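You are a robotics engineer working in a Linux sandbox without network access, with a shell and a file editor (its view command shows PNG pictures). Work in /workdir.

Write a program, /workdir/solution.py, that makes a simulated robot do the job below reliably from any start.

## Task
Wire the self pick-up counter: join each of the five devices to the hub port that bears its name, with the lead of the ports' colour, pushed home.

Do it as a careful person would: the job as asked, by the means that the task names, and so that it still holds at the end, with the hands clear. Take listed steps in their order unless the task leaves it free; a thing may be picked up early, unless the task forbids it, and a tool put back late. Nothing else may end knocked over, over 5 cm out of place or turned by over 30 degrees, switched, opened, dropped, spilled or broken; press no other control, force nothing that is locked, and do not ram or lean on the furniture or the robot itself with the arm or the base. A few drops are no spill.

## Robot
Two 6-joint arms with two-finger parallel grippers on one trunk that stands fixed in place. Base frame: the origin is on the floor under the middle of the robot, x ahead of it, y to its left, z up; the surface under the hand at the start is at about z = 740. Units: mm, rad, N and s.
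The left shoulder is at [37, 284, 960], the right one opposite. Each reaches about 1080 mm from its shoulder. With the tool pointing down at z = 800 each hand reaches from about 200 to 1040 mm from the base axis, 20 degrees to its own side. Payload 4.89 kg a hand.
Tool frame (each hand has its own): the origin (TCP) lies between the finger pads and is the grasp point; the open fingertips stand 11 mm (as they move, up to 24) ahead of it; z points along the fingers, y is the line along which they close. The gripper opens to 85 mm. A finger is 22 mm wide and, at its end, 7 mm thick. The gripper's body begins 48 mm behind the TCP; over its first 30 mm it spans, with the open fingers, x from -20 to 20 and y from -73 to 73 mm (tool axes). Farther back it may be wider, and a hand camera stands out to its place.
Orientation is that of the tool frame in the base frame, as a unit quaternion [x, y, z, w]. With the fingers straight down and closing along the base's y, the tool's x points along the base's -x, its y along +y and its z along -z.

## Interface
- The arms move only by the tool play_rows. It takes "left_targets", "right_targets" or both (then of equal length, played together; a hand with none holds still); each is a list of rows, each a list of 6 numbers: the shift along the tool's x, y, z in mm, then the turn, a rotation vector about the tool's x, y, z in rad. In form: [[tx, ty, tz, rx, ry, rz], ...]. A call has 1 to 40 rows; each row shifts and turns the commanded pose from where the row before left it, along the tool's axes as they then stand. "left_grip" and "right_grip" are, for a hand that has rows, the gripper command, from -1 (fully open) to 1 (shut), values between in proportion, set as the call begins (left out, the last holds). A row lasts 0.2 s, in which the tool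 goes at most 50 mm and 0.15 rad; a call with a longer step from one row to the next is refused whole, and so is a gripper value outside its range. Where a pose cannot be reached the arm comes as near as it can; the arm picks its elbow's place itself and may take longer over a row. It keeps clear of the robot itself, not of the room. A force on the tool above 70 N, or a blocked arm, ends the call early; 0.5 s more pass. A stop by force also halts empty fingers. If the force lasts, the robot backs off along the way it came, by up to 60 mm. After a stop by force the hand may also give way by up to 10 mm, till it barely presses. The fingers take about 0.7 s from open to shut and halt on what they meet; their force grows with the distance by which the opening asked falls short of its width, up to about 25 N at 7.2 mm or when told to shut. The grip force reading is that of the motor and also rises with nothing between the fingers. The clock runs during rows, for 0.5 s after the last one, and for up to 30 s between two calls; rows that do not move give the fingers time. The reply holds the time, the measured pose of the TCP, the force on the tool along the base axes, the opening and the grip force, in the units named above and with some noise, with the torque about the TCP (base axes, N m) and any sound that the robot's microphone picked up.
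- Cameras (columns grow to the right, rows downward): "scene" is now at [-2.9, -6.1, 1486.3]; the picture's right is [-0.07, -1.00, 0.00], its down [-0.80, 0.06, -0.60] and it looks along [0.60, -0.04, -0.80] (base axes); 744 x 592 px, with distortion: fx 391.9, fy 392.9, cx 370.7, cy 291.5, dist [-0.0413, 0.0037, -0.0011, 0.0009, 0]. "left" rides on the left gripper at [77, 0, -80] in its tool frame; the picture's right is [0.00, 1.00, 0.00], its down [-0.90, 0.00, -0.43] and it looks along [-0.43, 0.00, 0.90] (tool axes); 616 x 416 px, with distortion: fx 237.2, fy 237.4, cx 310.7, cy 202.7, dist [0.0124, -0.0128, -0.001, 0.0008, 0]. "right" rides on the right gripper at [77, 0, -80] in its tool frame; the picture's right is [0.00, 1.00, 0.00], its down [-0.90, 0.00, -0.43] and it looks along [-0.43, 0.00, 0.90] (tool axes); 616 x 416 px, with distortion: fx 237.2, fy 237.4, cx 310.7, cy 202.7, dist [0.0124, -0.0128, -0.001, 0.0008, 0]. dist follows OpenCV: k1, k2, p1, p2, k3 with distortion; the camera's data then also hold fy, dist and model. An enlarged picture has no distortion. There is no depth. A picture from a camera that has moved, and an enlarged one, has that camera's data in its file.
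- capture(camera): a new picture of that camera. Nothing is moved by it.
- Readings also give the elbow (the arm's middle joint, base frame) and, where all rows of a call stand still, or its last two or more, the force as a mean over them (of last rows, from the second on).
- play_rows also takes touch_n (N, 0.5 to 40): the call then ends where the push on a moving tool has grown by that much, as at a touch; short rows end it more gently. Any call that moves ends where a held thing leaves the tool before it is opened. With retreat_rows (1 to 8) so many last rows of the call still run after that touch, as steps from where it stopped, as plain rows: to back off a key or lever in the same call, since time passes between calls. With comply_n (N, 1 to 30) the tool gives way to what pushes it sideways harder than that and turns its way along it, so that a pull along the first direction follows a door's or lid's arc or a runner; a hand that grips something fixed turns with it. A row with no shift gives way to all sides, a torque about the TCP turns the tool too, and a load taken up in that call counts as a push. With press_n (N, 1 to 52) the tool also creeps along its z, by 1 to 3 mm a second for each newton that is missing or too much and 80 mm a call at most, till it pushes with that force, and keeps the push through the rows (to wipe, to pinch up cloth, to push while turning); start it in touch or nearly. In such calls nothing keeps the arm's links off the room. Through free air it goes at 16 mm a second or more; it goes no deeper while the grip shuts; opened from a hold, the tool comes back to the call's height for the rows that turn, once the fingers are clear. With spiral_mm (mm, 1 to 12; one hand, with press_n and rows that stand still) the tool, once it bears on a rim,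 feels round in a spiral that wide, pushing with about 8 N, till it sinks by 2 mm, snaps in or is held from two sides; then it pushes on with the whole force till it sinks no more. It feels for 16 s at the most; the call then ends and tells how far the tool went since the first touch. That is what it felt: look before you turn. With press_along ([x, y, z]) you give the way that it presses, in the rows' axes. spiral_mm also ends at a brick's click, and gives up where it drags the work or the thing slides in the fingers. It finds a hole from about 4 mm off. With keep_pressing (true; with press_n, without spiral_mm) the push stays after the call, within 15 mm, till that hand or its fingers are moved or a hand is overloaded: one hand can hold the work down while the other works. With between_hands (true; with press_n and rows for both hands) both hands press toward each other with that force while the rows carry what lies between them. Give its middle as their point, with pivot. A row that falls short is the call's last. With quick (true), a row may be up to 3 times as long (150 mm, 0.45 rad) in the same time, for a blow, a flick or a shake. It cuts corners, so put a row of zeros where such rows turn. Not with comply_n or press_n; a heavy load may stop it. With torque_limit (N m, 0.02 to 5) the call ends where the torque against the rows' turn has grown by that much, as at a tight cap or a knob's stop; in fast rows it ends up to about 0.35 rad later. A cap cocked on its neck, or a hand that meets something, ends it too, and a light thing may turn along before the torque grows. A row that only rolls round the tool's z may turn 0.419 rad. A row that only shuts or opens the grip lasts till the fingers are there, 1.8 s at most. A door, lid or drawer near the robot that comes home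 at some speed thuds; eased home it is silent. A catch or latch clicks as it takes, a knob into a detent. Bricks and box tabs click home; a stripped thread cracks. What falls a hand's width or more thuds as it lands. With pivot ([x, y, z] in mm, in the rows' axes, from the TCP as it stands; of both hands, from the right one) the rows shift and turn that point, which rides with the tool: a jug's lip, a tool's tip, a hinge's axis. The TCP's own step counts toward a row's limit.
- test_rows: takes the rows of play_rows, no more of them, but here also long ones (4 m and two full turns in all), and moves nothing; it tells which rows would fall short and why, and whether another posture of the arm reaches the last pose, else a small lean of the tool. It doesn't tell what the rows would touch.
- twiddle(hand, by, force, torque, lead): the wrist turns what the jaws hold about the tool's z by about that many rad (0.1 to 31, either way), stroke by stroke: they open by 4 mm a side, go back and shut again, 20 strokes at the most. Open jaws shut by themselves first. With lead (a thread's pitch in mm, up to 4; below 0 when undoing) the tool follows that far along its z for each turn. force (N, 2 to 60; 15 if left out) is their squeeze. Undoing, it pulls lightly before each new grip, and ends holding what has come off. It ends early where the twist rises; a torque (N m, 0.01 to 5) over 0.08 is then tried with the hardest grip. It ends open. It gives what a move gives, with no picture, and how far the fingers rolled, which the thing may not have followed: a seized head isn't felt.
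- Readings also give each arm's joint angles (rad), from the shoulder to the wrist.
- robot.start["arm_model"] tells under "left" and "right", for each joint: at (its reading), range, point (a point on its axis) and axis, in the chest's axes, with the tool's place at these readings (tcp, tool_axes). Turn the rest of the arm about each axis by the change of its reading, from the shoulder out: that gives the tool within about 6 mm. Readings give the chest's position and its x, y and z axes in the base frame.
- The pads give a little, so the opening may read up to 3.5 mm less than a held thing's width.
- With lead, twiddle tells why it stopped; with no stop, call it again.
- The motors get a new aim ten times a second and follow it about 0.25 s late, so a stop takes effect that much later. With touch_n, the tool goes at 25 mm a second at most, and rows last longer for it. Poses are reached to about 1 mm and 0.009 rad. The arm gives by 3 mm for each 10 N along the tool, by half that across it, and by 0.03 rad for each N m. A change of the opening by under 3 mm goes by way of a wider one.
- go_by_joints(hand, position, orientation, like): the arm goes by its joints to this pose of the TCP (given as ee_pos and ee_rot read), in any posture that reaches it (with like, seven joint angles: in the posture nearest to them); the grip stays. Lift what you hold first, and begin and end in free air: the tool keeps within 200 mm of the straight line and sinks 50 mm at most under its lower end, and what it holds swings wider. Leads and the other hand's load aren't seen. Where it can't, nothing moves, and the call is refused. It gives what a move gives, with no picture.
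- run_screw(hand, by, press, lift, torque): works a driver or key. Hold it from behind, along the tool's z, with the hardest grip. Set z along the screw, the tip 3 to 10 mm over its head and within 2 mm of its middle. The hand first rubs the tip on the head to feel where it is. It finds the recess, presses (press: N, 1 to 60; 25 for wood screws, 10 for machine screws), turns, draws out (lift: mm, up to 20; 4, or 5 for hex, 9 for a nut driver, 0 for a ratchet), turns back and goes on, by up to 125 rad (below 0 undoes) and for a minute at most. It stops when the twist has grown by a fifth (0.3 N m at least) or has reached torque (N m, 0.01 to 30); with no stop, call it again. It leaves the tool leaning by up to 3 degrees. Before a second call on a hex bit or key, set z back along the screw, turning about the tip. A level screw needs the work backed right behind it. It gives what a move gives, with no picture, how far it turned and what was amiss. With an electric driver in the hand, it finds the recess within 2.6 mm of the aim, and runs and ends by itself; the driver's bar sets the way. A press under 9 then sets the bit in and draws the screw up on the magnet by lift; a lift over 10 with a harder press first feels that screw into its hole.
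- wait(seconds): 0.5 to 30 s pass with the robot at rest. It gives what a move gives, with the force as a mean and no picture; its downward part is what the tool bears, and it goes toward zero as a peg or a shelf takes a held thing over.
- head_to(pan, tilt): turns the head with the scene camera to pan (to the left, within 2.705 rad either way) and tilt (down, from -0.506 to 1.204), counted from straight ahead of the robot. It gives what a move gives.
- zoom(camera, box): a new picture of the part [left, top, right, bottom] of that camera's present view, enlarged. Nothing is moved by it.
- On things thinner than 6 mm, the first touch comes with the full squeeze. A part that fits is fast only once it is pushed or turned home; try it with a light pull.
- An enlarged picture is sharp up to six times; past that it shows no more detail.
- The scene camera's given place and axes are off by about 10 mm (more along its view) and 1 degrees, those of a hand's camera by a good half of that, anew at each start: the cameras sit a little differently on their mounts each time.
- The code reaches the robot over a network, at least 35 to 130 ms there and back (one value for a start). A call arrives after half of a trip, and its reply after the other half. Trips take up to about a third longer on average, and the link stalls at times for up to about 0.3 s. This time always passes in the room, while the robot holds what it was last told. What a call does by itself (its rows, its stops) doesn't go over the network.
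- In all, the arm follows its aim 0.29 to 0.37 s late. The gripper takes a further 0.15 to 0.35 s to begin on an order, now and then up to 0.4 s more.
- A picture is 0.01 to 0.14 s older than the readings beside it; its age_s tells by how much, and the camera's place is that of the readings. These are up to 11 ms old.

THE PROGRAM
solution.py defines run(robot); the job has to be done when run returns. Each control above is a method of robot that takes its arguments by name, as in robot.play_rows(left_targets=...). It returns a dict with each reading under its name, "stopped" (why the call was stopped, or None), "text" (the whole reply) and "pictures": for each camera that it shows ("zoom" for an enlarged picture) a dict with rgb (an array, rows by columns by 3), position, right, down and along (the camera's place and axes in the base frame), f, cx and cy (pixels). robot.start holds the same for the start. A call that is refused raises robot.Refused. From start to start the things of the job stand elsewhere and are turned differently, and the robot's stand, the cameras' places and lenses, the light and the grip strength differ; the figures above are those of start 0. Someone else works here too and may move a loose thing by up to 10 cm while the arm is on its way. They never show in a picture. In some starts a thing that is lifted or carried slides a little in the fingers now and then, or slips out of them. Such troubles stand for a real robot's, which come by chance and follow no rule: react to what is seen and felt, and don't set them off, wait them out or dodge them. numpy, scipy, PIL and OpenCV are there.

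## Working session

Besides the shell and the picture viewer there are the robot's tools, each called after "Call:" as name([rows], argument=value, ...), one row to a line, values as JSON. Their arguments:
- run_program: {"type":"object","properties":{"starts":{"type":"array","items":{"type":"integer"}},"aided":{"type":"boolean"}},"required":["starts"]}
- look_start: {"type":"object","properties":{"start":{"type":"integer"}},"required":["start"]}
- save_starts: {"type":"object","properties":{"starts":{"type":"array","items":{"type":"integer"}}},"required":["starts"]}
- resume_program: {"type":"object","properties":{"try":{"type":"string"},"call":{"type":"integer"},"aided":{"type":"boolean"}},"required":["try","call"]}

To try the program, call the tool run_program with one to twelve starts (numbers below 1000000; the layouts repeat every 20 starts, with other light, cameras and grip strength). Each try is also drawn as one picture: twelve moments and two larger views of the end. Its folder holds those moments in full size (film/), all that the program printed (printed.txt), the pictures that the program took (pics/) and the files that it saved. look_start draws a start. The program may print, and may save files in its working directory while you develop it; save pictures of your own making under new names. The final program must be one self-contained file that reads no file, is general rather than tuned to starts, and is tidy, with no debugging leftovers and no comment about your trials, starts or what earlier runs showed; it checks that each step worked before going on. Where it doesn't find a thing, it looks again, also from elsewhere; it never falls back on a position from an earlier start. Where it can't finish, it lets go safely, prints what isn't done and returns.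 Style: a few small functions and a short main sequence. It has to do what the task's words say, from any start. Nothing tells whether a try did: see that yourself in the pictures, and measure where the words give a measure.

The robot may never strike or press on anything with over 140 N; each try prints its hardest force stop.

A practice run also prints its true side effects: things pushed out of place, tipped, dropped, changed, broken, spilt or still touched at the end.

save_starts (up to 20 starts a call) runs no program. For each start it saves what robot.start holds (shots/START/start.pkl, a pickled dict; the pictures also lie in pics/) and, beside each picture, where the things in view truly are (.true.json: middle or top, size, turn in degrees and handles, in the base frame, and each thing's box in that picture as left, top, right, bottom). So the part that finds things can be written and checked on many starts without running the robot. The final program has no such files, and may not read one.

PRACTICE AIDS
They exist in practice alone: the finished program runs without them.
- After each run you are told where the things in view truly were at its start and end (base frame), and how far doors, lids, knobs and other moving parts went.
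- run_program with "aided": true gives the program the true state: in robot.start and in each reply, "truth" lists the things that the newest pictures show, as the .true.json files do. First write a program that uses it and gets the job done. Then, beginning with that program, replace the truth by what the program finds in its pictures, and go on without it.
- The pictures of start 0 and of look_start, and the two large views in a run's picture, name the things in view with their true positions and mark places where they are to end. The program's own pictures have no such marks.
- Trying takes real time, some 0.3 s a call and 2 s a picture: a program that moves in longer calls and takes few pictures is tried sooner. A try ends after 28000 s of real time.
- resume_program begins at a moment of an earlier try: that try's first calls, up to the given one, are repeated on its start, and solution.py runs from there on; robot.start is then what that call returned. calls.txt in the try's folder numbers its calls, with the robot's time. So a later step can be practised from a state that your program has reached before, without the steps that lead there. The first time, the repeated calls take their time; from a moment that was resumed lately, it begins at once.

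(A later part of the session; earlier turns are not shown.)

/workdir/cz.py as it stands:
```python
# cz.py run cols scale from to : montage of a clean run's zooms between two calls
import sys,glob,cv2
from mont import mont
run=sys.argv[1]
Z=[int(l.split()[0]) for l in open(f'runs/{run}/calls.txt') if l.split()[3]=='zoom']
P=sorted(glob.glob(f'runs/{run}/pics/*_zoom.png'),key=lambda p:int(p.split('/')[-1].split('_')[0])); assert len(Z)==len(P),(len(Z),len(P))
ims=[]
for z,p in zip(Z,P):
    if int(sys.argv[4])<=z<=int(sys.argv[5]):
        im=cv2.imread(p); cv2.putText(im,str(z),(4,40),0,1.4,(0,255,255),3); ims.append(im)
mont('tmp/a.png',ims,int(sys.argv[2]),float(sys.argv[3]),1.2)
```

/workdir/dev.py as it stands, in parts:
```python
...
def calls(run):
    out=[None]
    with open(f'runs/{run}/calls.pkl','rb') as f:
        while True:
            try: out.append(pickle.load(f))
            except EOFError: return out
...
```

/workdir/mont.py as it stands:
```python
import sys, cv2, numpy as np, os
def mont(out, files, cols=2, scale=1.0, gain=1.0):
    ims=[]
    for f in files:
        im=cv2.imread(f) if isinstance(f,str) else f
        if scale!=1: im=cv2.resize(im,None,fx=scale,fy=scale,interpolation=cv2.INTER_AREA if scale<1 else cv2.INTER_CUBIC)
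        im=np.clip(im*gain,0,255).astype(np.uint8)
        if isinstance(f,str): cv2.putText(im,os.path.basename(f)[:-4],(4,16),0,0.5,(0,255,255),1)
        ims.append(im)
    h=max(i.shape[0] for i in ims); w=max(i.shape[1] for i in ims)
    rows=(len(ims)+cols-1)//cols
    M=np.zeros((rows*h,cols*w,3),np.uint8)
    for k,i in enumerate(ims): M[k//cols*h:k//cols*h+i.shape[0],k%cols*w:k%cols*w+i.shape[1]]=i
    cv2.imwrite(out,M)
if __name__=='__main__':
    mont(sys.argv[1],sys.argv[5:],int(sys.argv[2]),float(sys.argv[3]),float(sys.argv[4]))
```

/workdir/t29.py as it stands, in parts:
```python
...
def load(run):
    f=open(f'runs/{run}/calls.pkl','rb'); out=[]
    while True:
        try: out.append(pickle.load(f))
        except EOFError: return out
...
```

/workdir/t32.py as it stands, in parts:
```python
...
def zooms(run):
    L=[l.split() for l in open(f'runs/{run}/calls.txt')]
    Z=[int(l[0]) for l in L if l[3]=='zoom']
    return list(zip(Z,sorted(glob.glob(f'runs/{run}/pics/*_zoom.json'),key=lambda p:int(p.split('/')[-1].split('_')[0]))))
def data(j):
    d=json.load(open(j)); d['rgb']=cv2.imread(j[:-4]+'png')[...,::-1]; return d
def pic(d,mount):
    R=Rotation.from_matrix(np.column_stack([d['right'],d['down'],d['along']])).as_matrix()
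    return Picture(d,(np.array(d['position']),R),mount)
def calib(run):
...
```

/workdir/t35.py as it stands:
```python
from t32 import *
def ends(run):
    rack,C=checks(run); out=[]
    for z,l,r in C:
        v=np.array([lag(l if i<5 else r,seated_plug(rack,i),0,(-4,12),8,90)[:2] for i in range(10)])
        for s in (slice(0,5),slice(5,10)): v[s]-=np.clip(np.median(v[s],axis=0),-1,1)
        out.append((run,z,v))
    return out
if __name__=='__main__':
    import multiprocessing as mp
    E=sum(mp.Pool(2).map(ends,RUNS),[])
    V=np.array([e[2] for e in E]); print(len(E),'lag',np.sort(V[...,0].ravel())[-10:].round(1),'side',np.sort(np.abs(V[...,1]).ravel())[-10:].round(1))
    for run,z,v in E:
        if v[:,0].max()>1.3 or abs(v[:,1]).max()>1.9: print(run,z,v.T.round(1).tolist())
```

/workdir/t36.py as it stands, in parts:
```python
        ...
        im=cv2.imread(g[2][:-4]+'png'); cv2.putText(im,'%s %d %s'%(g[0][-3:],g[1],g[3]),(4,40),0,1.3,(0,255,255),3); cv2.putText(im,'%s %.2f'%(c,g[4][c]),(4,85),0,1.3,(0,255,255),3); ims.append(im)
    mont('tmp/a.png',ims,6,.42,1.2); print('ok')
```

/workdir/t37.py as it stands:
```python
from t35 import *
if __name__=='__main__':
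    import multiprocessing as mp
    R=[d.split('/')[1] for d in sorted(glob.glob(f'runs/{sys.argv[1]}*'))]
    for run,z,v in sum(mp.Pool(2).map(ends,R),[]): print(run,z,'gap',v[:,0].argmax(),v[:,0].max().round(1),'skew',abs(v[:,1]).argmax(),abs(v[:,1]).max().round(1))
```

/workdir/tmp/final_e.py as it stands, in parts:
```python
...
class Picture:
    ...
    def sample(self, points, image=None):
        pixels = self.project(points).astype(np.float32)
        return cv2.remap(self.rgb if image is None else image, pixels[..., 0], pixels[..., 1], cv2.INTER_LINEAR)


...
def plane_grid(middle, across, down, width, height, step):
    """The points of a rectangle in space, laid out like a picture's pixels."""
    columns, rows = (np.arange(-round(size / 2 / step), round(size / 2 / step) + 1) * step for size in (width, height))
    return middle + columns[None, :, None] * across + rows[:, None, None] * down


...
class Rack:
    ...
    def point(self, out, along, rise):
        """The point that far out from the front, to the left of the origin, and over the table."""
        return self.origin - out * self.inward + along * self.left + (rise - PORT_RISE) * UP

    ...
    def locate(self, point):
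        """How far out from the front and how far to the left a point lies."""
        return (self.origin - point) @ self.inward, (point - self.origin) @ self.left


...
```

Call:
run_program(starts=[290,295,297,299,302,303,313,316])

```text
start 290: the program ran to its end; ended at 716 s after 313 calls; force stops 0; side effects: none; picture: runs/064_start290/film.png
truly, at the start (base frame, mm): red lead middle [400.0, 19.0, 743.0]; red plug middle [396.0, 271.0, 746.0], turned 1.0 degrees; red plug middle [405.0, -233.0, 746.0], turned -179.0 degrees; purple lead middle [348.0, -133.0, 742.0]; purple plug middle [370.0, 98.0, 745.0], turned -5.0 degrees; purple plug middle [327.0, -363.0, 745.0], turned 175.0 degrees; yellow lead middle [419.0, -96.0, 743.0]; yellow plug middle [429.0, 147.0, 746.0], turned -3.0 degrees; yellow plug middle [408.0, -339.0, 746.0], turned 178.0 degrees; green lead middle [263.0, -38.0, 742.0]; green plug middle [267.0, 227.0, 745.0], turned -1.0 degrees; green plug middle [259.0, -301.0, 745.0], turned 179.0 degrees; white lead middle [251.0, 42.0, 742.0]; white plug middle [258.0, 302.0, 745.0], turned -1.0 degrees; white plug middle [246.0, -218.0, 745.0], turned 179.0 degrees
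truly, at the end (base frame, mm): red lead middle [339.0, 172.0, 754.0]; red plug middle [462.0, 265.0, 775.0], turned -90.0 degrees; red plug middle [462.0, 63.0, 775.0], turned -90.0 degrees; purple lead middle [344.0, -137.0, 756.0]; purple plug middle [461.0, -69.0, 775.0], turned -90.0 degrees; purple plug middle [462.0, -192.0, 775.0], turned -90.0 degrees; yellow lead middle [337.0, 100.0, 756.0]; yellow plug middle [463.0, 160.0, 775.0], turned -90.0 degrees; yellow plug middle [464.0, 19.0, 775.0], turned -90.0 degrees; green lead middle [336.0, -241.0, 756.0]; green plug middle [464.0, -113.0, 775.0], turned -90.0 degrees; green plug middle [464.0, -366.0, 775.0], turned -90.0 degrees; white lead middle [338.0, -156.0, 758.0]; white plug middle [460.0, -25.0, 775.0], turned -90.0 degrees; white plug middle [460.0, -281.0, 775.0], turned -90.0 degrees; battery middle [361.0, -621.0, 767.0], turned -90.0 degrees
All five leads are plugged in.

start 295: the program ran to its end; ended at 641 s after 271 calls; force stops 0; side effects: none; picture: runs/064_start295/film.png
truly, at the start (base frame, mm): red lead middle [456.0, 149.0, 743.0]; red plug middle [436.0, 400.0, 746.0], turned 5.0 degrees; red plug middle [478.0, -102.0, 746.0], turned -175.0 degrees; purple lead middle [417.0, -33.0, 742.0]; purple plug middle [394.0, 197.0, 745.0], turned 6.0 degrees; purple plug middle [442.0, -263.0, 745.0], turned -174.0 degrees; yellow lead middle [352.0, 161.0, 743.0]; yellow plug middle [329.0, 403.0, 746.0], turned 5.0 degrees; yellow plug middle [373.0, -82.0, 746.0], turned -175.0 degrees; green lead middle [440.0, 71.0, 742.0]; green plug middle [418.0, 334.0, 745.0], turned 5.0 degrees; green plug middle [461.0, -192.0, 745.0], turned -175.0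 degrees; white lead middle [274.0, 124.0, 742.0]; white plug middle [281.0, 383.0, 745.0], turned -1.0 degrees; white plug middle [268.0, -137.0, 745.0], turned 179.0 degrees; battery middle [411.0, -367.0, 767.0], turned -90.0 degrees
truly, at the end (base frame, mm): red lead middle [388.0, 318.0, 755.0]; red plug middle [511.0, 415.0, 775.0], turned -90.0 degrees; red plug middle [512.0, 213.0, 775.0], turned -90.0 degrees; purple lead middle [394.0, 9.0, 757.0]; purple plug middle [511.0, 81.0, 775.0], turned -90.0 degrees; purple plug middle [512.0, -42.0, 775.0], turned -90.0 degrees; yellow lead middle [386.0, 240.0, 757.0]; yellow plug middle [513.0, 310.0, 775.0], turned -90.0 degrees; yellow plug middle [513.0, 169.0, 775.0], turned -90.0 degrees; green lead middle [387.0, -86.0, 754.0]; green plug middle [514.0, 37.0, 775.0], turned -90.0 degrees; green plug middle [514.0, -216.0, 775.0], turned -90.0 degrees; white lead middle [388.0, -5.0, 757.0]; white plug middle [510.0, 125.0, 775.0], turned -90.0 degrees; white plug middle [510.0, -131.0, 774.0], turned -90.0 degrees; battery middle [411.0, -523.0, 767.0], turned -90.0 degrees
All five leads are plugged in.

start 297: the program ran to its end; ended at 613 s after 269 calls; force stops 0; side effects: none; picture: runs/064_start297/film.png
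truly, at the start (base frame, mm): red lead middle [501.0, -19.0, 743.0]; red plug middle [480.0, 232.0, 746.0], turned 11.0 degrees; red plug middle [516.0, -271.0, 746.0], turned -176.0 degrees; purple lead middle [427.0, -141.0, 742.0]; purple plug middle [437.0, 91.0, 745.0], turned -2.0 degrees; purple plug middle [417.0, -372.0, 745.0], turned 178.0 degrees; yellow lead middle [458.0, -11.0, 743.0]; yellow plug middle [433.0, 231.0, 746.0], turned 6.0 degrees; yellow plug middle [481.0, -254.0, 747.0], turned -173.0 degrees; green lead middle [476.0, -184.0, 742.0]; green plug middle [469.0, 78.0, 745.0], turned 3.0 degrees; green plug middle [478.0, -446.0, 745.0], turned 179.0 degrees; white lead middle [342.0, -32.0, 742.0]; white plug middle [338.0, 228.0, 745.0], turned 1.0 degrees; white plug middle [347.0, -292.0, 745.0], turned -179.0 degrees; battery middle [461.0, -517.0, 767.0], turned -90.0 degrees
truly, at the end (base frame, mm): red lead middle [438.0, 167.0, 755.0]; red plug middle [562.0, 265.0, 775.0], turned -90.0 degrees; red plug middle [562.0, 63.0, 775.0], turned -90.0 degrees; purple lead middle [446.0, -142.0, 758.0]; purple plug middle [561.0, -69.0, 775.0], turned -90.0 degrees; purple plug middle [561.0, -192.0, 775.0], turned -90.0 degrees; yellow lead middle [436.0, 90.0, 757.0]; yellow plug middle [563.0, 160.0, 775.0], turned -90.0 degrees; yellow plug middle [563.0, 19.0, 775.0], turned -90.0 degrees; green lead middle [437.0, -237.0, 754.0]; green plug middle [564.0, -113.0, 775.0], turned -90.0 degrees; green plug middle [564.0, -366.0, 775.0], turned -90.0 degrees; white lead middle [437.0, -155.0, 756.0]; white plug middle [560.0, -25.0, 775.0], turned -90.0 degrees; white plug middle [560.0, -281.0, 775.0], turned -90.0 degrees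; battery middle [461.0, -621.0, 767.0], turned -90.0 degrees
All five leads are plugged in.

start 299: the program ran to its end; ended at 678 s after 290 calls; force stops 0; side effects: none; picture: runs/064_start299/film.png
truly, at the start (base frame, mm): red lead middle [441.0, 156.0, 743.0]; red plug middle [404.0, 405.0, 746.0], turned 8.0 degrees; red plug middle [476.0, -94.0, 746.0], turned -172.0 degrees; purple lead middle [381.0, -25.0, 742.0]; purple plug middle [396.0, 206.0, 745.0], turned -5.0 degrees; purple plug middle [363.0, -255.0, 745.0], turned 175.0 degrees; yellow lead middle [433.0, 55.0, 743.0]; yellow plug middle [401.0, 296.0, 746.0], turned 11.0 degrees; yellow plug middle [452.0, -189.0, 746.0], turned -173.0 degrees; green lead middle [331.0, -81.0, 742.0]; green plug middle [311.0, 182.0, 745.0], turned 4.0 degrees; green plug middle [351.0, -345.0, 745.0], turned -173.0 degrees; white lead middle [275.0, 140.0, 742.0]; white plug middle [278.0, 400.0, 745.0], turned -1.0 degrees; white plug middle [274.0, -120.0, 745.0], turned 179.0 degrees
truly, at the end (base frame, mm): red lead middle [388.0, 265.0, 755.0]; red plug middle [512.0, 365.0, 775.0], turned -90.0 degrees; red plug middle [512.0, 163.0, 775.0], turned -90.0 degrees; purple lead middle [397.0, -18.0, 755.0]; purple plug middle [511.0, 31.0, 775.0], turned -90.0 degrees; purple plug middle [511.0, -92.0, 775.0], turned -90.0 degrees; yellow lead middle [387.0, 181.0, 756.0]; yellow plug middle [513.0, 260.0, 775.0], turned -90.0 degrees; yellow plug middle [513.0, 119.0, 775.0], turned -90.0 degrees; green lead middle [386.0, -142.0, 755.0]; green plug middle [514.0, -13.0, 775.0], turned -90.0 degrees; green plug middle [514.0, -266.0, 775.0], turned -90.0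 degrees; white lead middle [388.0, -57.0, 757.0]; white plug middle [510.0, 75.0, 775.0], turned -90.0 degrees; white plug middle [510.0, -181.0, 775.0], turned -90.0 degrees; battery middle [411.0, -573.0, 767.0], turned -90.0 degrees
All five leads are plugged in.

start 302: the program ran to its end; ended at 684 s after 292 calls; force stops 0; side effects: none; picture: runs/064_start302/film.png
truly, at the start (base frame, mm): red lead middle [420.0, 10.0, 743.0]; red plug middle [412.0, 261.0, 746.0], turned 2.0 degrees; red plug middle [430.0, -242.0, 746.0], turned -178.0 degrees; purple lead middle [470.0, -229.0, 742.0]; purple plug middle [483.0, 2.0, 745.0], turned -3.0 degrees; purple plug middle [460.0, -460.0, 745.0], turned 177.0 degrees; yellow lead middle [358.0, -32.0, 743.0]; yellow plug middle [351.0, 212.0, 746.0], turned 1.0 degrees; yellow plug middle [363.0, -275.0, 746.0], turned -179.0 degrees; green lead middle [338.0, -199.0, 742.0]; green plug middle [325.0, 65.0, 745.0], turned 3.0 degrees; green plug middle [350.0, -462.0, 745.0], turned -177.0 degrees; white lead middle [272.0, 33.0, 742.0]; white plug middle [282.0, 293.0, 745.0], turned -2.0 degrees; white plug middle [265.0, -227.0, 745.0], turned 178.0 degrees; battery middle [411.0, -517.0, 767.0], turned -90.0 degrees
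truly, at the end (base frame, mm): red lead middle [388.0, 167.0, 755.0]; red plug middle [512.0, 265.0, 775.0], turned -90.0 degrees; red plug middle [512.0, 63.0, 775.0], turned -90.0 degrees; purple lead middle [394.0, -132.0, 755.0]; purple plug middle [512.0, -69.0, 775.0], turned -90.0 degrees; purple plug middle [512.0, -192.0, 775.0], turned -90.0 degrees; yellow lead middle [386.0, 90.0, 756.0]; yellow plug middle [513.0, 160.0, 775.0], turned -90.0 degrees; yellow plug middle [514.0, 19.0, 775.0], turned -90.0 degrees; green lead middle [387.0, -242.0, 755.0]; green plug middle [514.0, -113.0, 775.0], turned -90.0 degrees; green plug middle [514.0, -366.0, 775.0], turned -90.0 degrees; white lead middle [388.0, -156.0, 758.0]; white plug middle [510.0, -25.0, 775.0], turned -90.0 degrees; white plug middle [510.0, -281.0, 775.0], turned -90.0 degrees; battery middle [411.0, -621.0, 767.0], turned -90.0 degrees
All five leads are plugged in.

start 303: the program ran to its end; ended at 692 s after 299 calls; force stops 0; side effects: none; picture: runs/064_start303/film.png
truly, at the start (base frame, mm): red lead middle [483.0, -106.0, 743.0]; red plug middle [488.0, 146.0, 746.0], turned -1.0 degrees; red plug middle [480.0, -358.0, 746.0], turned 179.0 degrees; purple lead middle [425.0, -163.0, 742.0]; purple plug middle [422.0, 68.0, 745.0], turned -1.0 degrees; purple plug middle [419.0, -393.0, 745.0], turned 179.0 degrees; yellow lead middle [394.0, -77.0, 743.0]; yellow plug middle [345.0, 161.0, 746.0], turned 11.0 degrees; yellow plug middle [437.0, -316.0, 747.0], turned -173.0 degrees; green lead middle [340.0, -212.0, 742.0]; green plug middle [328.0, 52.0, 745.0], turned 2.0 degrees; green plug middle [351.0, -475.0, 745.0], turned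 -178.0 degrees; white lead middle [290.0, -4.0, 742.0]; white plug middle [283.0, 256.0, 745.0], turned 2.0 degrees; white plug middle [299.0, -264.0, 745.0], turned -178.0 degrees; battery middle [411.0, -567.0, 767.0], turned -90.0 degrees
truly, at the end (base frame, mm): red lead middle [389.0, 123.0, 752.0]; red plug middle [512.0, 215.0, 775.0], turned -90.0 degrees; red plug middle [512.0, 13.0, 775.0], turned -90.0 degrees; purple lead middle [393.0, -182.0, 756.0]; purple plug middle [511.0, -118.0, 775.0], turned -90.0 degrees; purple plug middle [511.0, -242.0, 774.0], turned -90.0 degrees; yellow lead middle [387.0, 31.0, 757.0]; yellow plug middle [513.0, 110.0, 775.0], turned -90.0 degrees; yellow plug middle [514.0, -31.0, 775.0], turned -90.0 degrees; green lead middle [387.0, -293.0, 754.0]; green plug middle [514.0, -163.0, 775.0], turned -90.0 degrees; green plug middle [514.0, -416.0, 775.0], turned -90.0 degrees; white lead middle [388.0, -206.0, 757.0]; white plug middle [510.0, -75.0, 775.0], turned -90.0 degrees; white plug middle [510.0, -331.0, 775.0], turned -90.0 degrees; battery middle [411.0, -619.0, 767.0], turned -90.0 degrees
All five leads are plugged in.

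start 313: the program ran to its end; ended at 715 s after 311 calls; force stops 0; side effects: none; picture: runs/064_start313/film.png
truly, at the start (base frame, mm): red lead middle [554.0, 46.0, 743.0]; red plug middle [541.0, 298.0, 746.0], turned 3.0 degrees; red plug middle [561.0, -206.0, 746.0], turned 179.0 degrees; purple lead middle [557.0, -129.0, 742.0]; purple plug middle [527.0, 100.0, 745.0], turned 8.0 degrees; purple plug middle [589.0, -358.0, 745.0], turned -172.0 degrees; yellow lead middle [479.0, -25.0, 743.0]; yellow plug middle [495.0, 217.0, 746.0], turned 1.0 degrees; yellow plug middle [460.0, -267.0, 746.0], turned 176.0 degrees; green lead middle [513.0, -137.0, 743.0]; green plug middle [484.0, 126.0, 746.0], turned 10.0 degrees; green plug middle [538.0, -400.0, 745.0], turned -174.0 degrees; white lead middle [411.0, 50.0, 742.0]; white plug middle [415.0, 310.0, 745.0], turned -1.0 degrees; white plug middle [409.0, -210.0, 745.0], turned 179.0 degrees; battery middle [511.0, -467.0, 767.0], turned -90.0 degrees
truly, at the end (base frame, mm): red lead middle [488.0, 221.0, 755.0]; red plug middle [612.0, 315.0, 775.0], turned -90.0 degrees; red plug middle [612.0, 113.0, 775.0], turned -90.0 degrees; purple lead middle [511.0, -124.0, 757.0]; purple plug middle [612.0, -19.0, 775.0], turned -90.0 degrees; purple plug middle [611.0, -142.0, 775.0], turned -90.0 degrees; yellow lead middle [487.0, 146.0, 756.0]; yellow plug middle [614.0, 210.0, 775.0], turned -90.0 degrees; yellow plug middle [614.0, 69.0, 775.0], turned -90.0 degrees; green lead middle [519.0, -143.0, 754.0]; green plug middle [614.0, -63.0, 775.0], turned -90.0 degrees; green plug middle [614.0, -316.0, 775.0], turned -90.0 degrees; white lead middle [489.0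, -105.0, 753.0]; white plug middle [610.0, 25.0, 774.0], turned -90.0 degrees; white plug middle [610.0, -231.0, 775.0], turned -90.0 degrees; tag barrel middle [421.0, -623.0, 772.0], turned -90.0 degrees
All five leads are plugged in.

start 316: the program ran to its end; ended at 794 s after 342 calls; force stops 0; side effects: none; picture: runs/064_start316/film.png
truly, at the start (base frame, mm): red lead middle [374.0, 109.0, 743.0]; red plug middle [349.0, 359.0, 746.0], turned 6.0 degrees; red plug middle [399.0, -142.0, 746.0], turned -174.0 degrees; purple lead middle [417.0, -89.0, 742.0]; purple plug middle [435.0, 142.0, 745.0], turned -4.0 degrees; purple plug middle [399.0, -319.0, 745.0], turned 176.0 degrees; yellow lead middle [337.0, -29.0, 744.0]; yellow plug middle [344.0, 210.0, 746.0], turned -5.0 degrees; yellow plug middle [309.0, -261.0, 746.0], turned 154.0 degrees; green lead middle [312.0, -115.0, 742.0]; green plug middle [363.0, 143.0, 745.0], turned -10.0 degrees; green plug middle [251.0, -371.0, 745.0], turned 165.0 degrees; white lead middle [238.0, 52.0, 742.0]; white plug middle [248.0, 312.0, 745.0], turned -2.0 degrees; white plug middle [229.0, -208.0, 745.0], turned 178.0 degrees
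truly, at the end (base frame, mm): red lead middle [338.0, 210.0, 754.0]; red plug middle [462.0, 315.0, 775.0], turned -90.0 degrees; red plug middle [462.0, 113.0, 775.0], turned -90.0 degrees; purple lead middle [344.0, -75.0, 754.0]; purple plug middle [461.0, -19.0, 775.0], turned -90.0 degrees; purple plug middle [461.0, -142.0, 775.0], turned -90.0 degrees; yellow lead middle [337.0, 146.0, 756.0]; yellow plug middle [464.0, 210.0, 775.0], turned -90.0 degrees; yellow plug middle [464.0, 69.0, 775.0], turned -90.0 degrees; green lead middle [390.0, -153.0, 758.0]; green plug middle [464.0, -63.0, 775.0], turned -90.0 degrees; green plug middle [464.0, -316.0, 775.0], turned -90.0 degrees; white lead middle [338.0, -106.0, 756.0]; white plug middle [460.0, 25.0, 775.0], turned -90.0 degrees; white plug middle [460.0, -231.0, 775.0], turned -90.0 degrees; battery middle [361.0, -623.0, 767.0], turned -90.0 degrees
All five leads are plugged in.
```

```bash
cd /workdir; cat > t38.py <<'E'
from t32 import *
ims=[]
for run in ('063_start294','061_start274'):
    rack,m=calib(run); n=0
    for z,j in zooms(run)[11:]:
        p=json.load(open(j))['position']
        if z>140 and p[2]>1100 and rack.locate(np.array(p))[1]<0 and n<12:
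            P=pic(data(j),m[1]); im=np.uint8(P.sample(plane_grid(rack.point(30,-167,35),-rack.left,-rack.inward,90,90,.35))[...,::-1].clip(0,255)).copy()
            cv2.putText(im,'%s %d'%(run[-3:],z),(4,250),0,.7,(0,0,255),2); ims.append(im); n+=1
    ims+=[np.zeros_like(im)]*(12-n)
mont('tmp/a.png',ims,6,1.0,1.2); print('ok')
E
python t38.py
```

```text
ok
```

View /workdir/runs/064_start316/film.png

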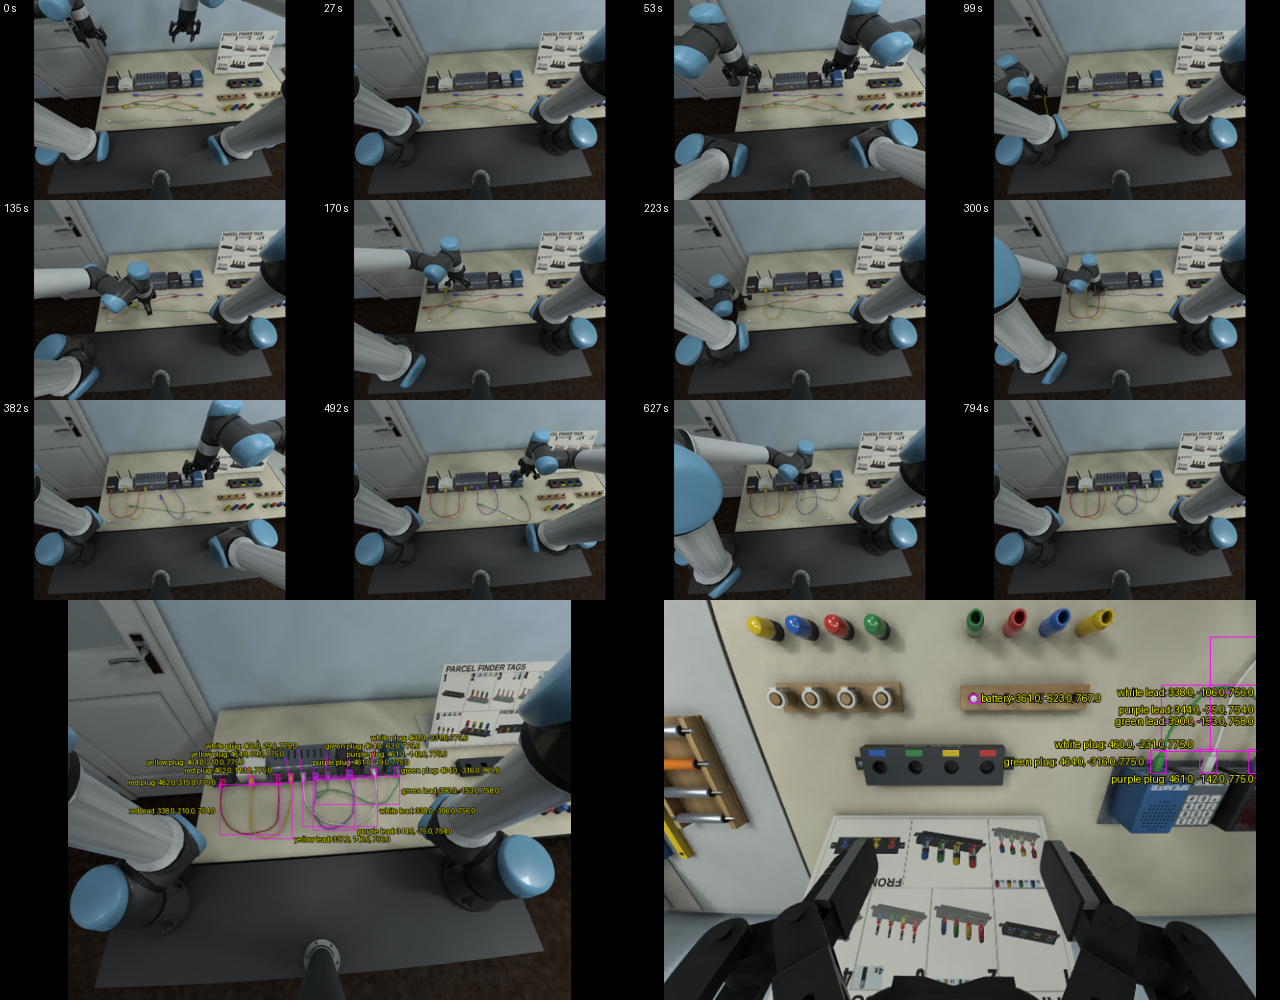

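View /workdir/tmp/a.png

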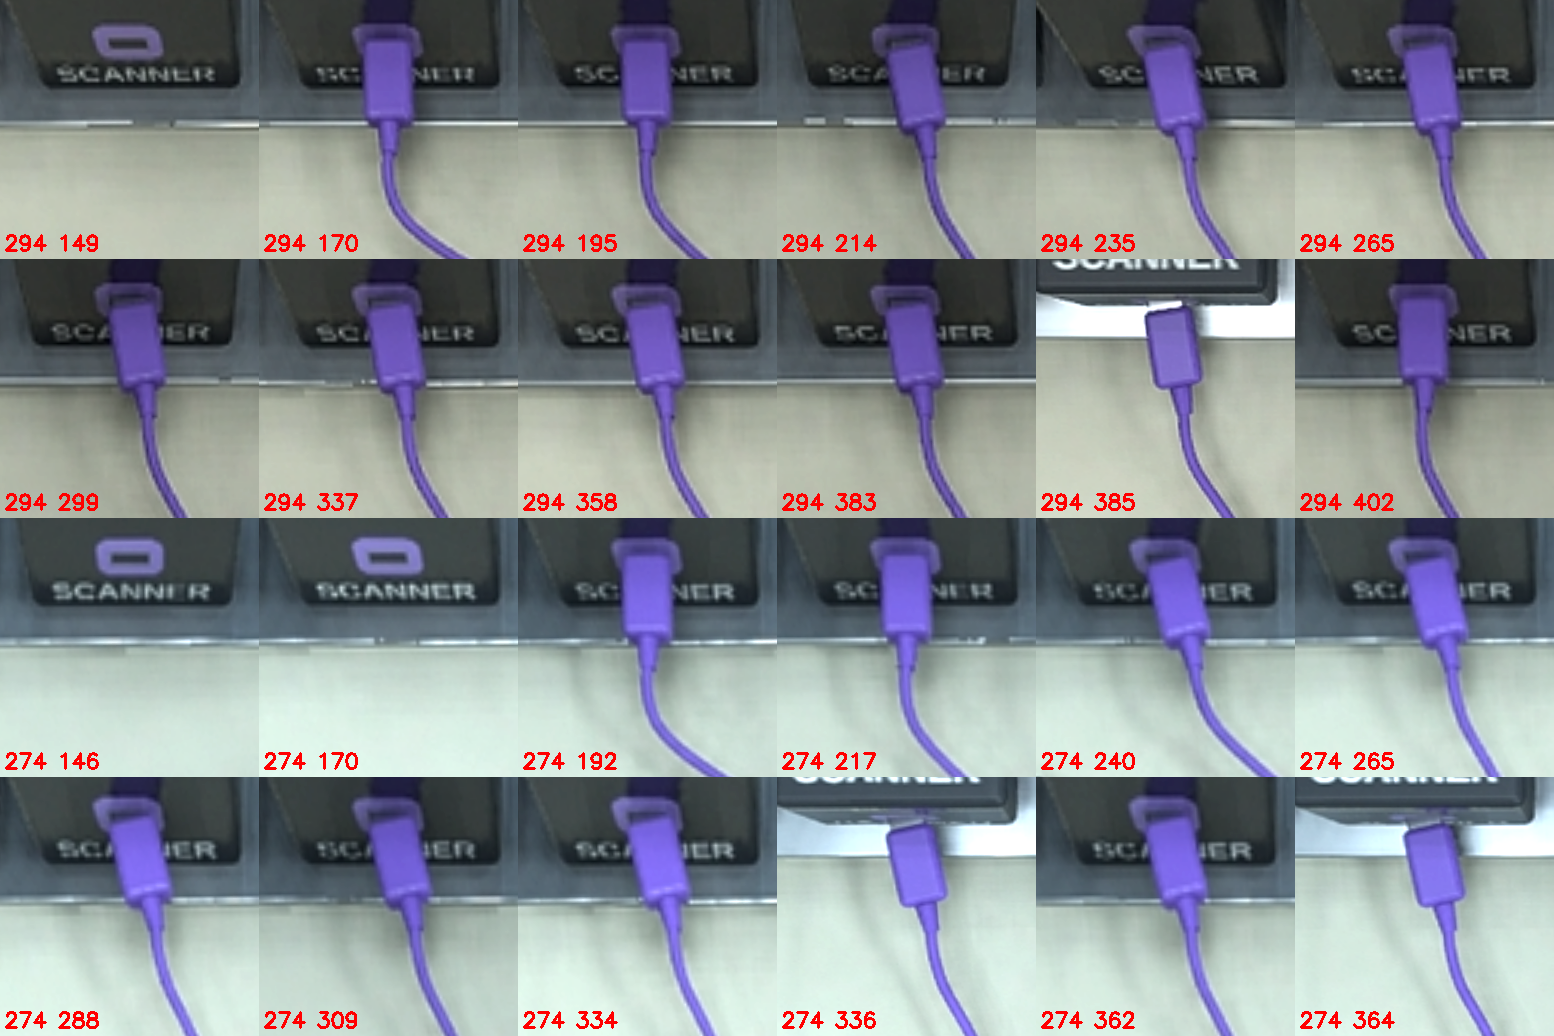

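```bash
cd /workdir; timeout 150 python t37.py 064; python - <<'E'
import glob, json
from t32 import zooms
for d in sorted(glob.glob('runs/06[34]*')):
    run=d.split('/')[1]; Z=[json.load(open(j))['position'][2] for z,j in zooms(run)[11:]]
    print(run,'inspections',sum(900<z<1100 for z in Z)//2,'grip pics',sum(z<900 for z in Z))
E
md5sum solution.py tmp/final_e.py runs/064_start316/solution.py; grep -n "#" solution.py | grep -v -- "-----"
```

```text
064_start290 309 gap 1 0.4 skew 3 0.4
064_start295 267 gap 1 0.4 skew 4 0.4
064_start297 265 gap 1 0.4 skew 4 1.2
064_start299 286 gap 8 0.4 skew 0 0.8
064_start302 288 gap 0 1.0 skew 4 0.8
064_start303 295 gap 1 1.2 skew 5 0.8
064_start313 307 gap 5 0.4 skew 4 1.2
064_start316 338 gap 5 0.4 skew 2 0.4
063_start280 inspections 10 grip pics 10
063_start281 inspections 10 grip pics 10
063_start284 inspections 12 grip pics 12
063_start285 inspections 13 grip pics 12
063_start286 inspections 10 grip pics 10
063_start287 inspections 10 grip pics 10
063_start288 inspections 12 grip pics 11
063_start289 inspections 10 grip pics 10
063_start291 inspections 12 grip pics 12
063_start292 inspections 10 grip pics 10
063_start294 inspections 13 grip pics 13
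063_start298 inspections 11 grip pics 10
064_start290 inspections 11 grip pics 10
064_start295 inspections 10 grip pics 10
064_start297 inspections 10 grip pics 10
064_start299 inspections 11 grip pics 10
064_start302 inspections 11 grip pics 10
064_start303 inspections 10 grip pics 10
064_start313 inspections 12 grip pics 11
064_start316 inspections 12 grip pics 12
71f6d8c8bd7430cadade5726032caaae  solution.py
71f6d8c8bd7430cadade5726032caaae  tmp/final_e.py
71f6d8c8bd7430cadade5726032caaae  runs/064_start316/solution.py
28:# The rack: each port's colour and its place along the front, to the left of the hub's middle.
35:# The part of the table where leads can lie: how far out from the front, and from where to where along it.
37:# How far to the left or right a lead is drawn by one plug to bring its other plug in front of the hub.
40:# A plug is a boot, a block and a metal tip in a line.
239:# Each colour against the table top, as log(red / green) and log(blue / green).
506:        if colour == 'white':  # its lower sides take on the table's tint
637:    maps['white'][16:-16, 76:int(80 + tip)] = 0  # the plug's own metal tip
645:    across[:49] &= maps[plug.colour][14:-14, :49].sum(axis=0) < 2.5  # but not under the plug's own cable
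731:    plug.yaw = np.unwrap([rough.yaw, plug.yaw])[1]  # so that the wrist turns back the way it came
```

```bash
cd /workdir; python - <<'E'
from t32 import *
ims=[]
for d in sorted(glob.glob('runs/06[34]*')):
    run=d.split('/')[1]; L={int(l.split()[0]):float(l.split()[1]) for l in open(d+'/calls.txt')}
    Z=zooms(run)[11:]; H=[json.load(open(j))['position'][2] for z,j in Z]; out=[]
    for k,((z,j),h) in enumerate(zip(Z,H)):
        if h<900:
            n=Z[k+1][0]-z; out.append(n)
            if n<=6 or n>=12:
                im=cv2.imread(j[:-4]+'png'); cv2.putText(im,'%s %d n%d'%(run[-3:],z,n),(4,40),0,1.3,(0,255,255),3); ims.append(im)
                if n>=12: print('   ',run,z,np.diff([L[i] for i in range(z,z+n)]).round(1))
    print(run,out)
mont('tmp/a.png',ims,6,.42,1.2); print('ok',len(ims))
E
```

```text
063_start280 [9, 8, 9, 8, 9, 8, 9, 8, 10, 8]
063_start281 [9, 8, 9, 8, 11, 8, 9, 8, 8, 8]
063_start284 [9, 5, 9, 9, 8, 7, 9, 8, 10, 8, 8, 8]
063_start285 [9, 8, 9, 8, 8, 8, 8, 5, 5, 8, 9, 8]
063_start286 [9, 8, 9, 8, 10, 8, 9, 8, 8, 8]
063_start287 [8, 10, 9, 8, 9, 8, 9, 8, 8, 8]
063_start288 [9, 8, 9, 5, 8, 9, 8, 8, 8, 8, 8]
063_start289 [9, 8, 9, 8, 8, 8, 8, 8, 8, 8]
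063_start291 [9, 5, 5, 8, 9, 8, 9, 8, 8, 8, 8, 8]
063_start292 [9, 8, 9, 8, 9, 8, 8, 8, 8, 10]
    063_start294 252 [25.9 32.4 26.2  8.5  1.6  1.8  3.2  1.  13.4  1.4  1.6  3.2]
    063_start294 285 [ 9.1  3.2  1.8  4.4  1.1  1.  17.3  3.3  4.7  3.4  1.3  1.6  3.8]
    063_start294 315 [10.1  6.6  1.9  2.   1.6  1.3  3.8  1.4  1.3  2.2  5.7  3.8  8.3  3.1  1.9  4.1  1.4  1.6  3.3]
063_start294 [9, 8, 9, 8, 8, 8, 5, 5, 13, 14, 20, 8, 8]
063_start298 [9, 8, 9, 8, 9, 8, 8, 8, 8, 8]
064_start290 [9, 8, 9, 8, 8, 8, 9, 8, 9, 8]
064_start295 [9, 8, 9, 8, 9, 8, 8, 8, 8, 8]
064_start297 [9, 8, 9, 8, 8, 8, 8, 8, 8, 8]
064_start299 [9, 8, 9, 8, 8, 8, 8, 8, 9, 8]
064_start302 [9, 8, 9, 8, 8, 8, 10, 8, 8, 10]
064_start303 [9, 8, 9, 8, 9, 8, 8, 8, 9, 8]
064_start313 [8, 8, 9, 8, 9, 8, 5, 8, 8, 8, 8]
064_start316 [9, 5, 8, 9, 8, 8, 8, 8, 10, 8, 8, 8]
ok 13
```

View /workdir/tmp/a.png

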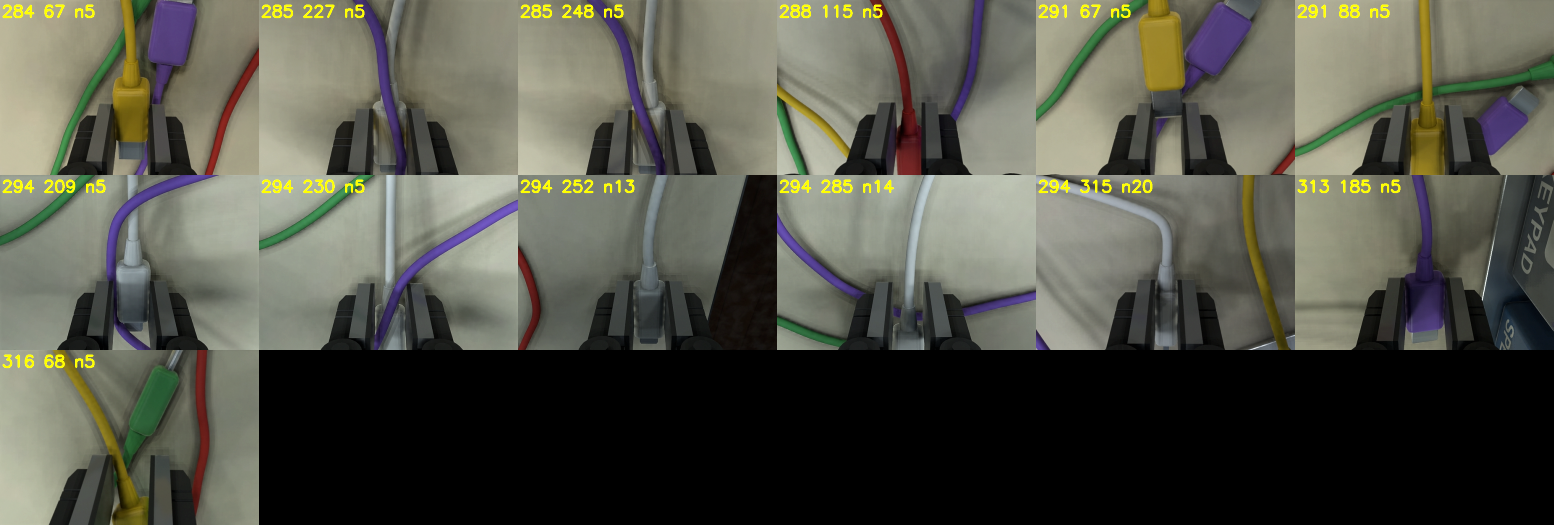

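```bash
cd /workdir; python cz.py 063_start284 8 .32 145 225 && cp tmp/a.png tmp/b1.png; python cz.py 064_start316 8 .32 195 340 && cp tmp/a.png tmp/b2.png; python -c "
import cv2,numpy as np
a,b=cv2.imread('tmp/b1.png'),cv2.imread('tmp/b2.png'); cv2.imwrite('tmp/c.png',np.vstack([a,b])); print('ok')"
```

```text
ok
```

View /workdir/tmp/c.png

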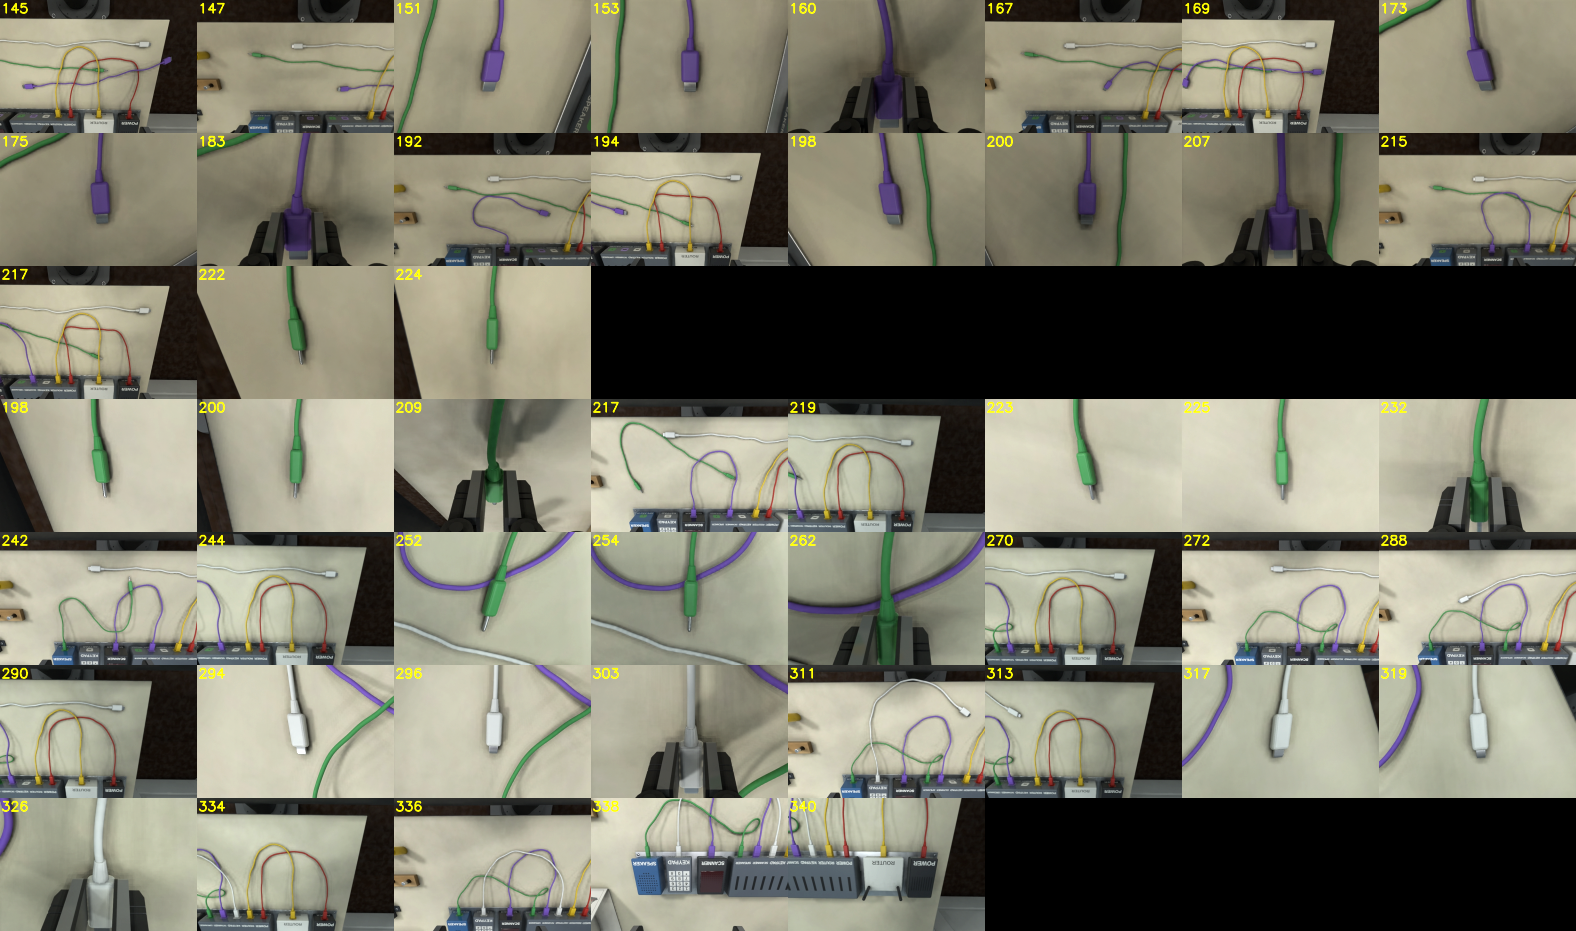

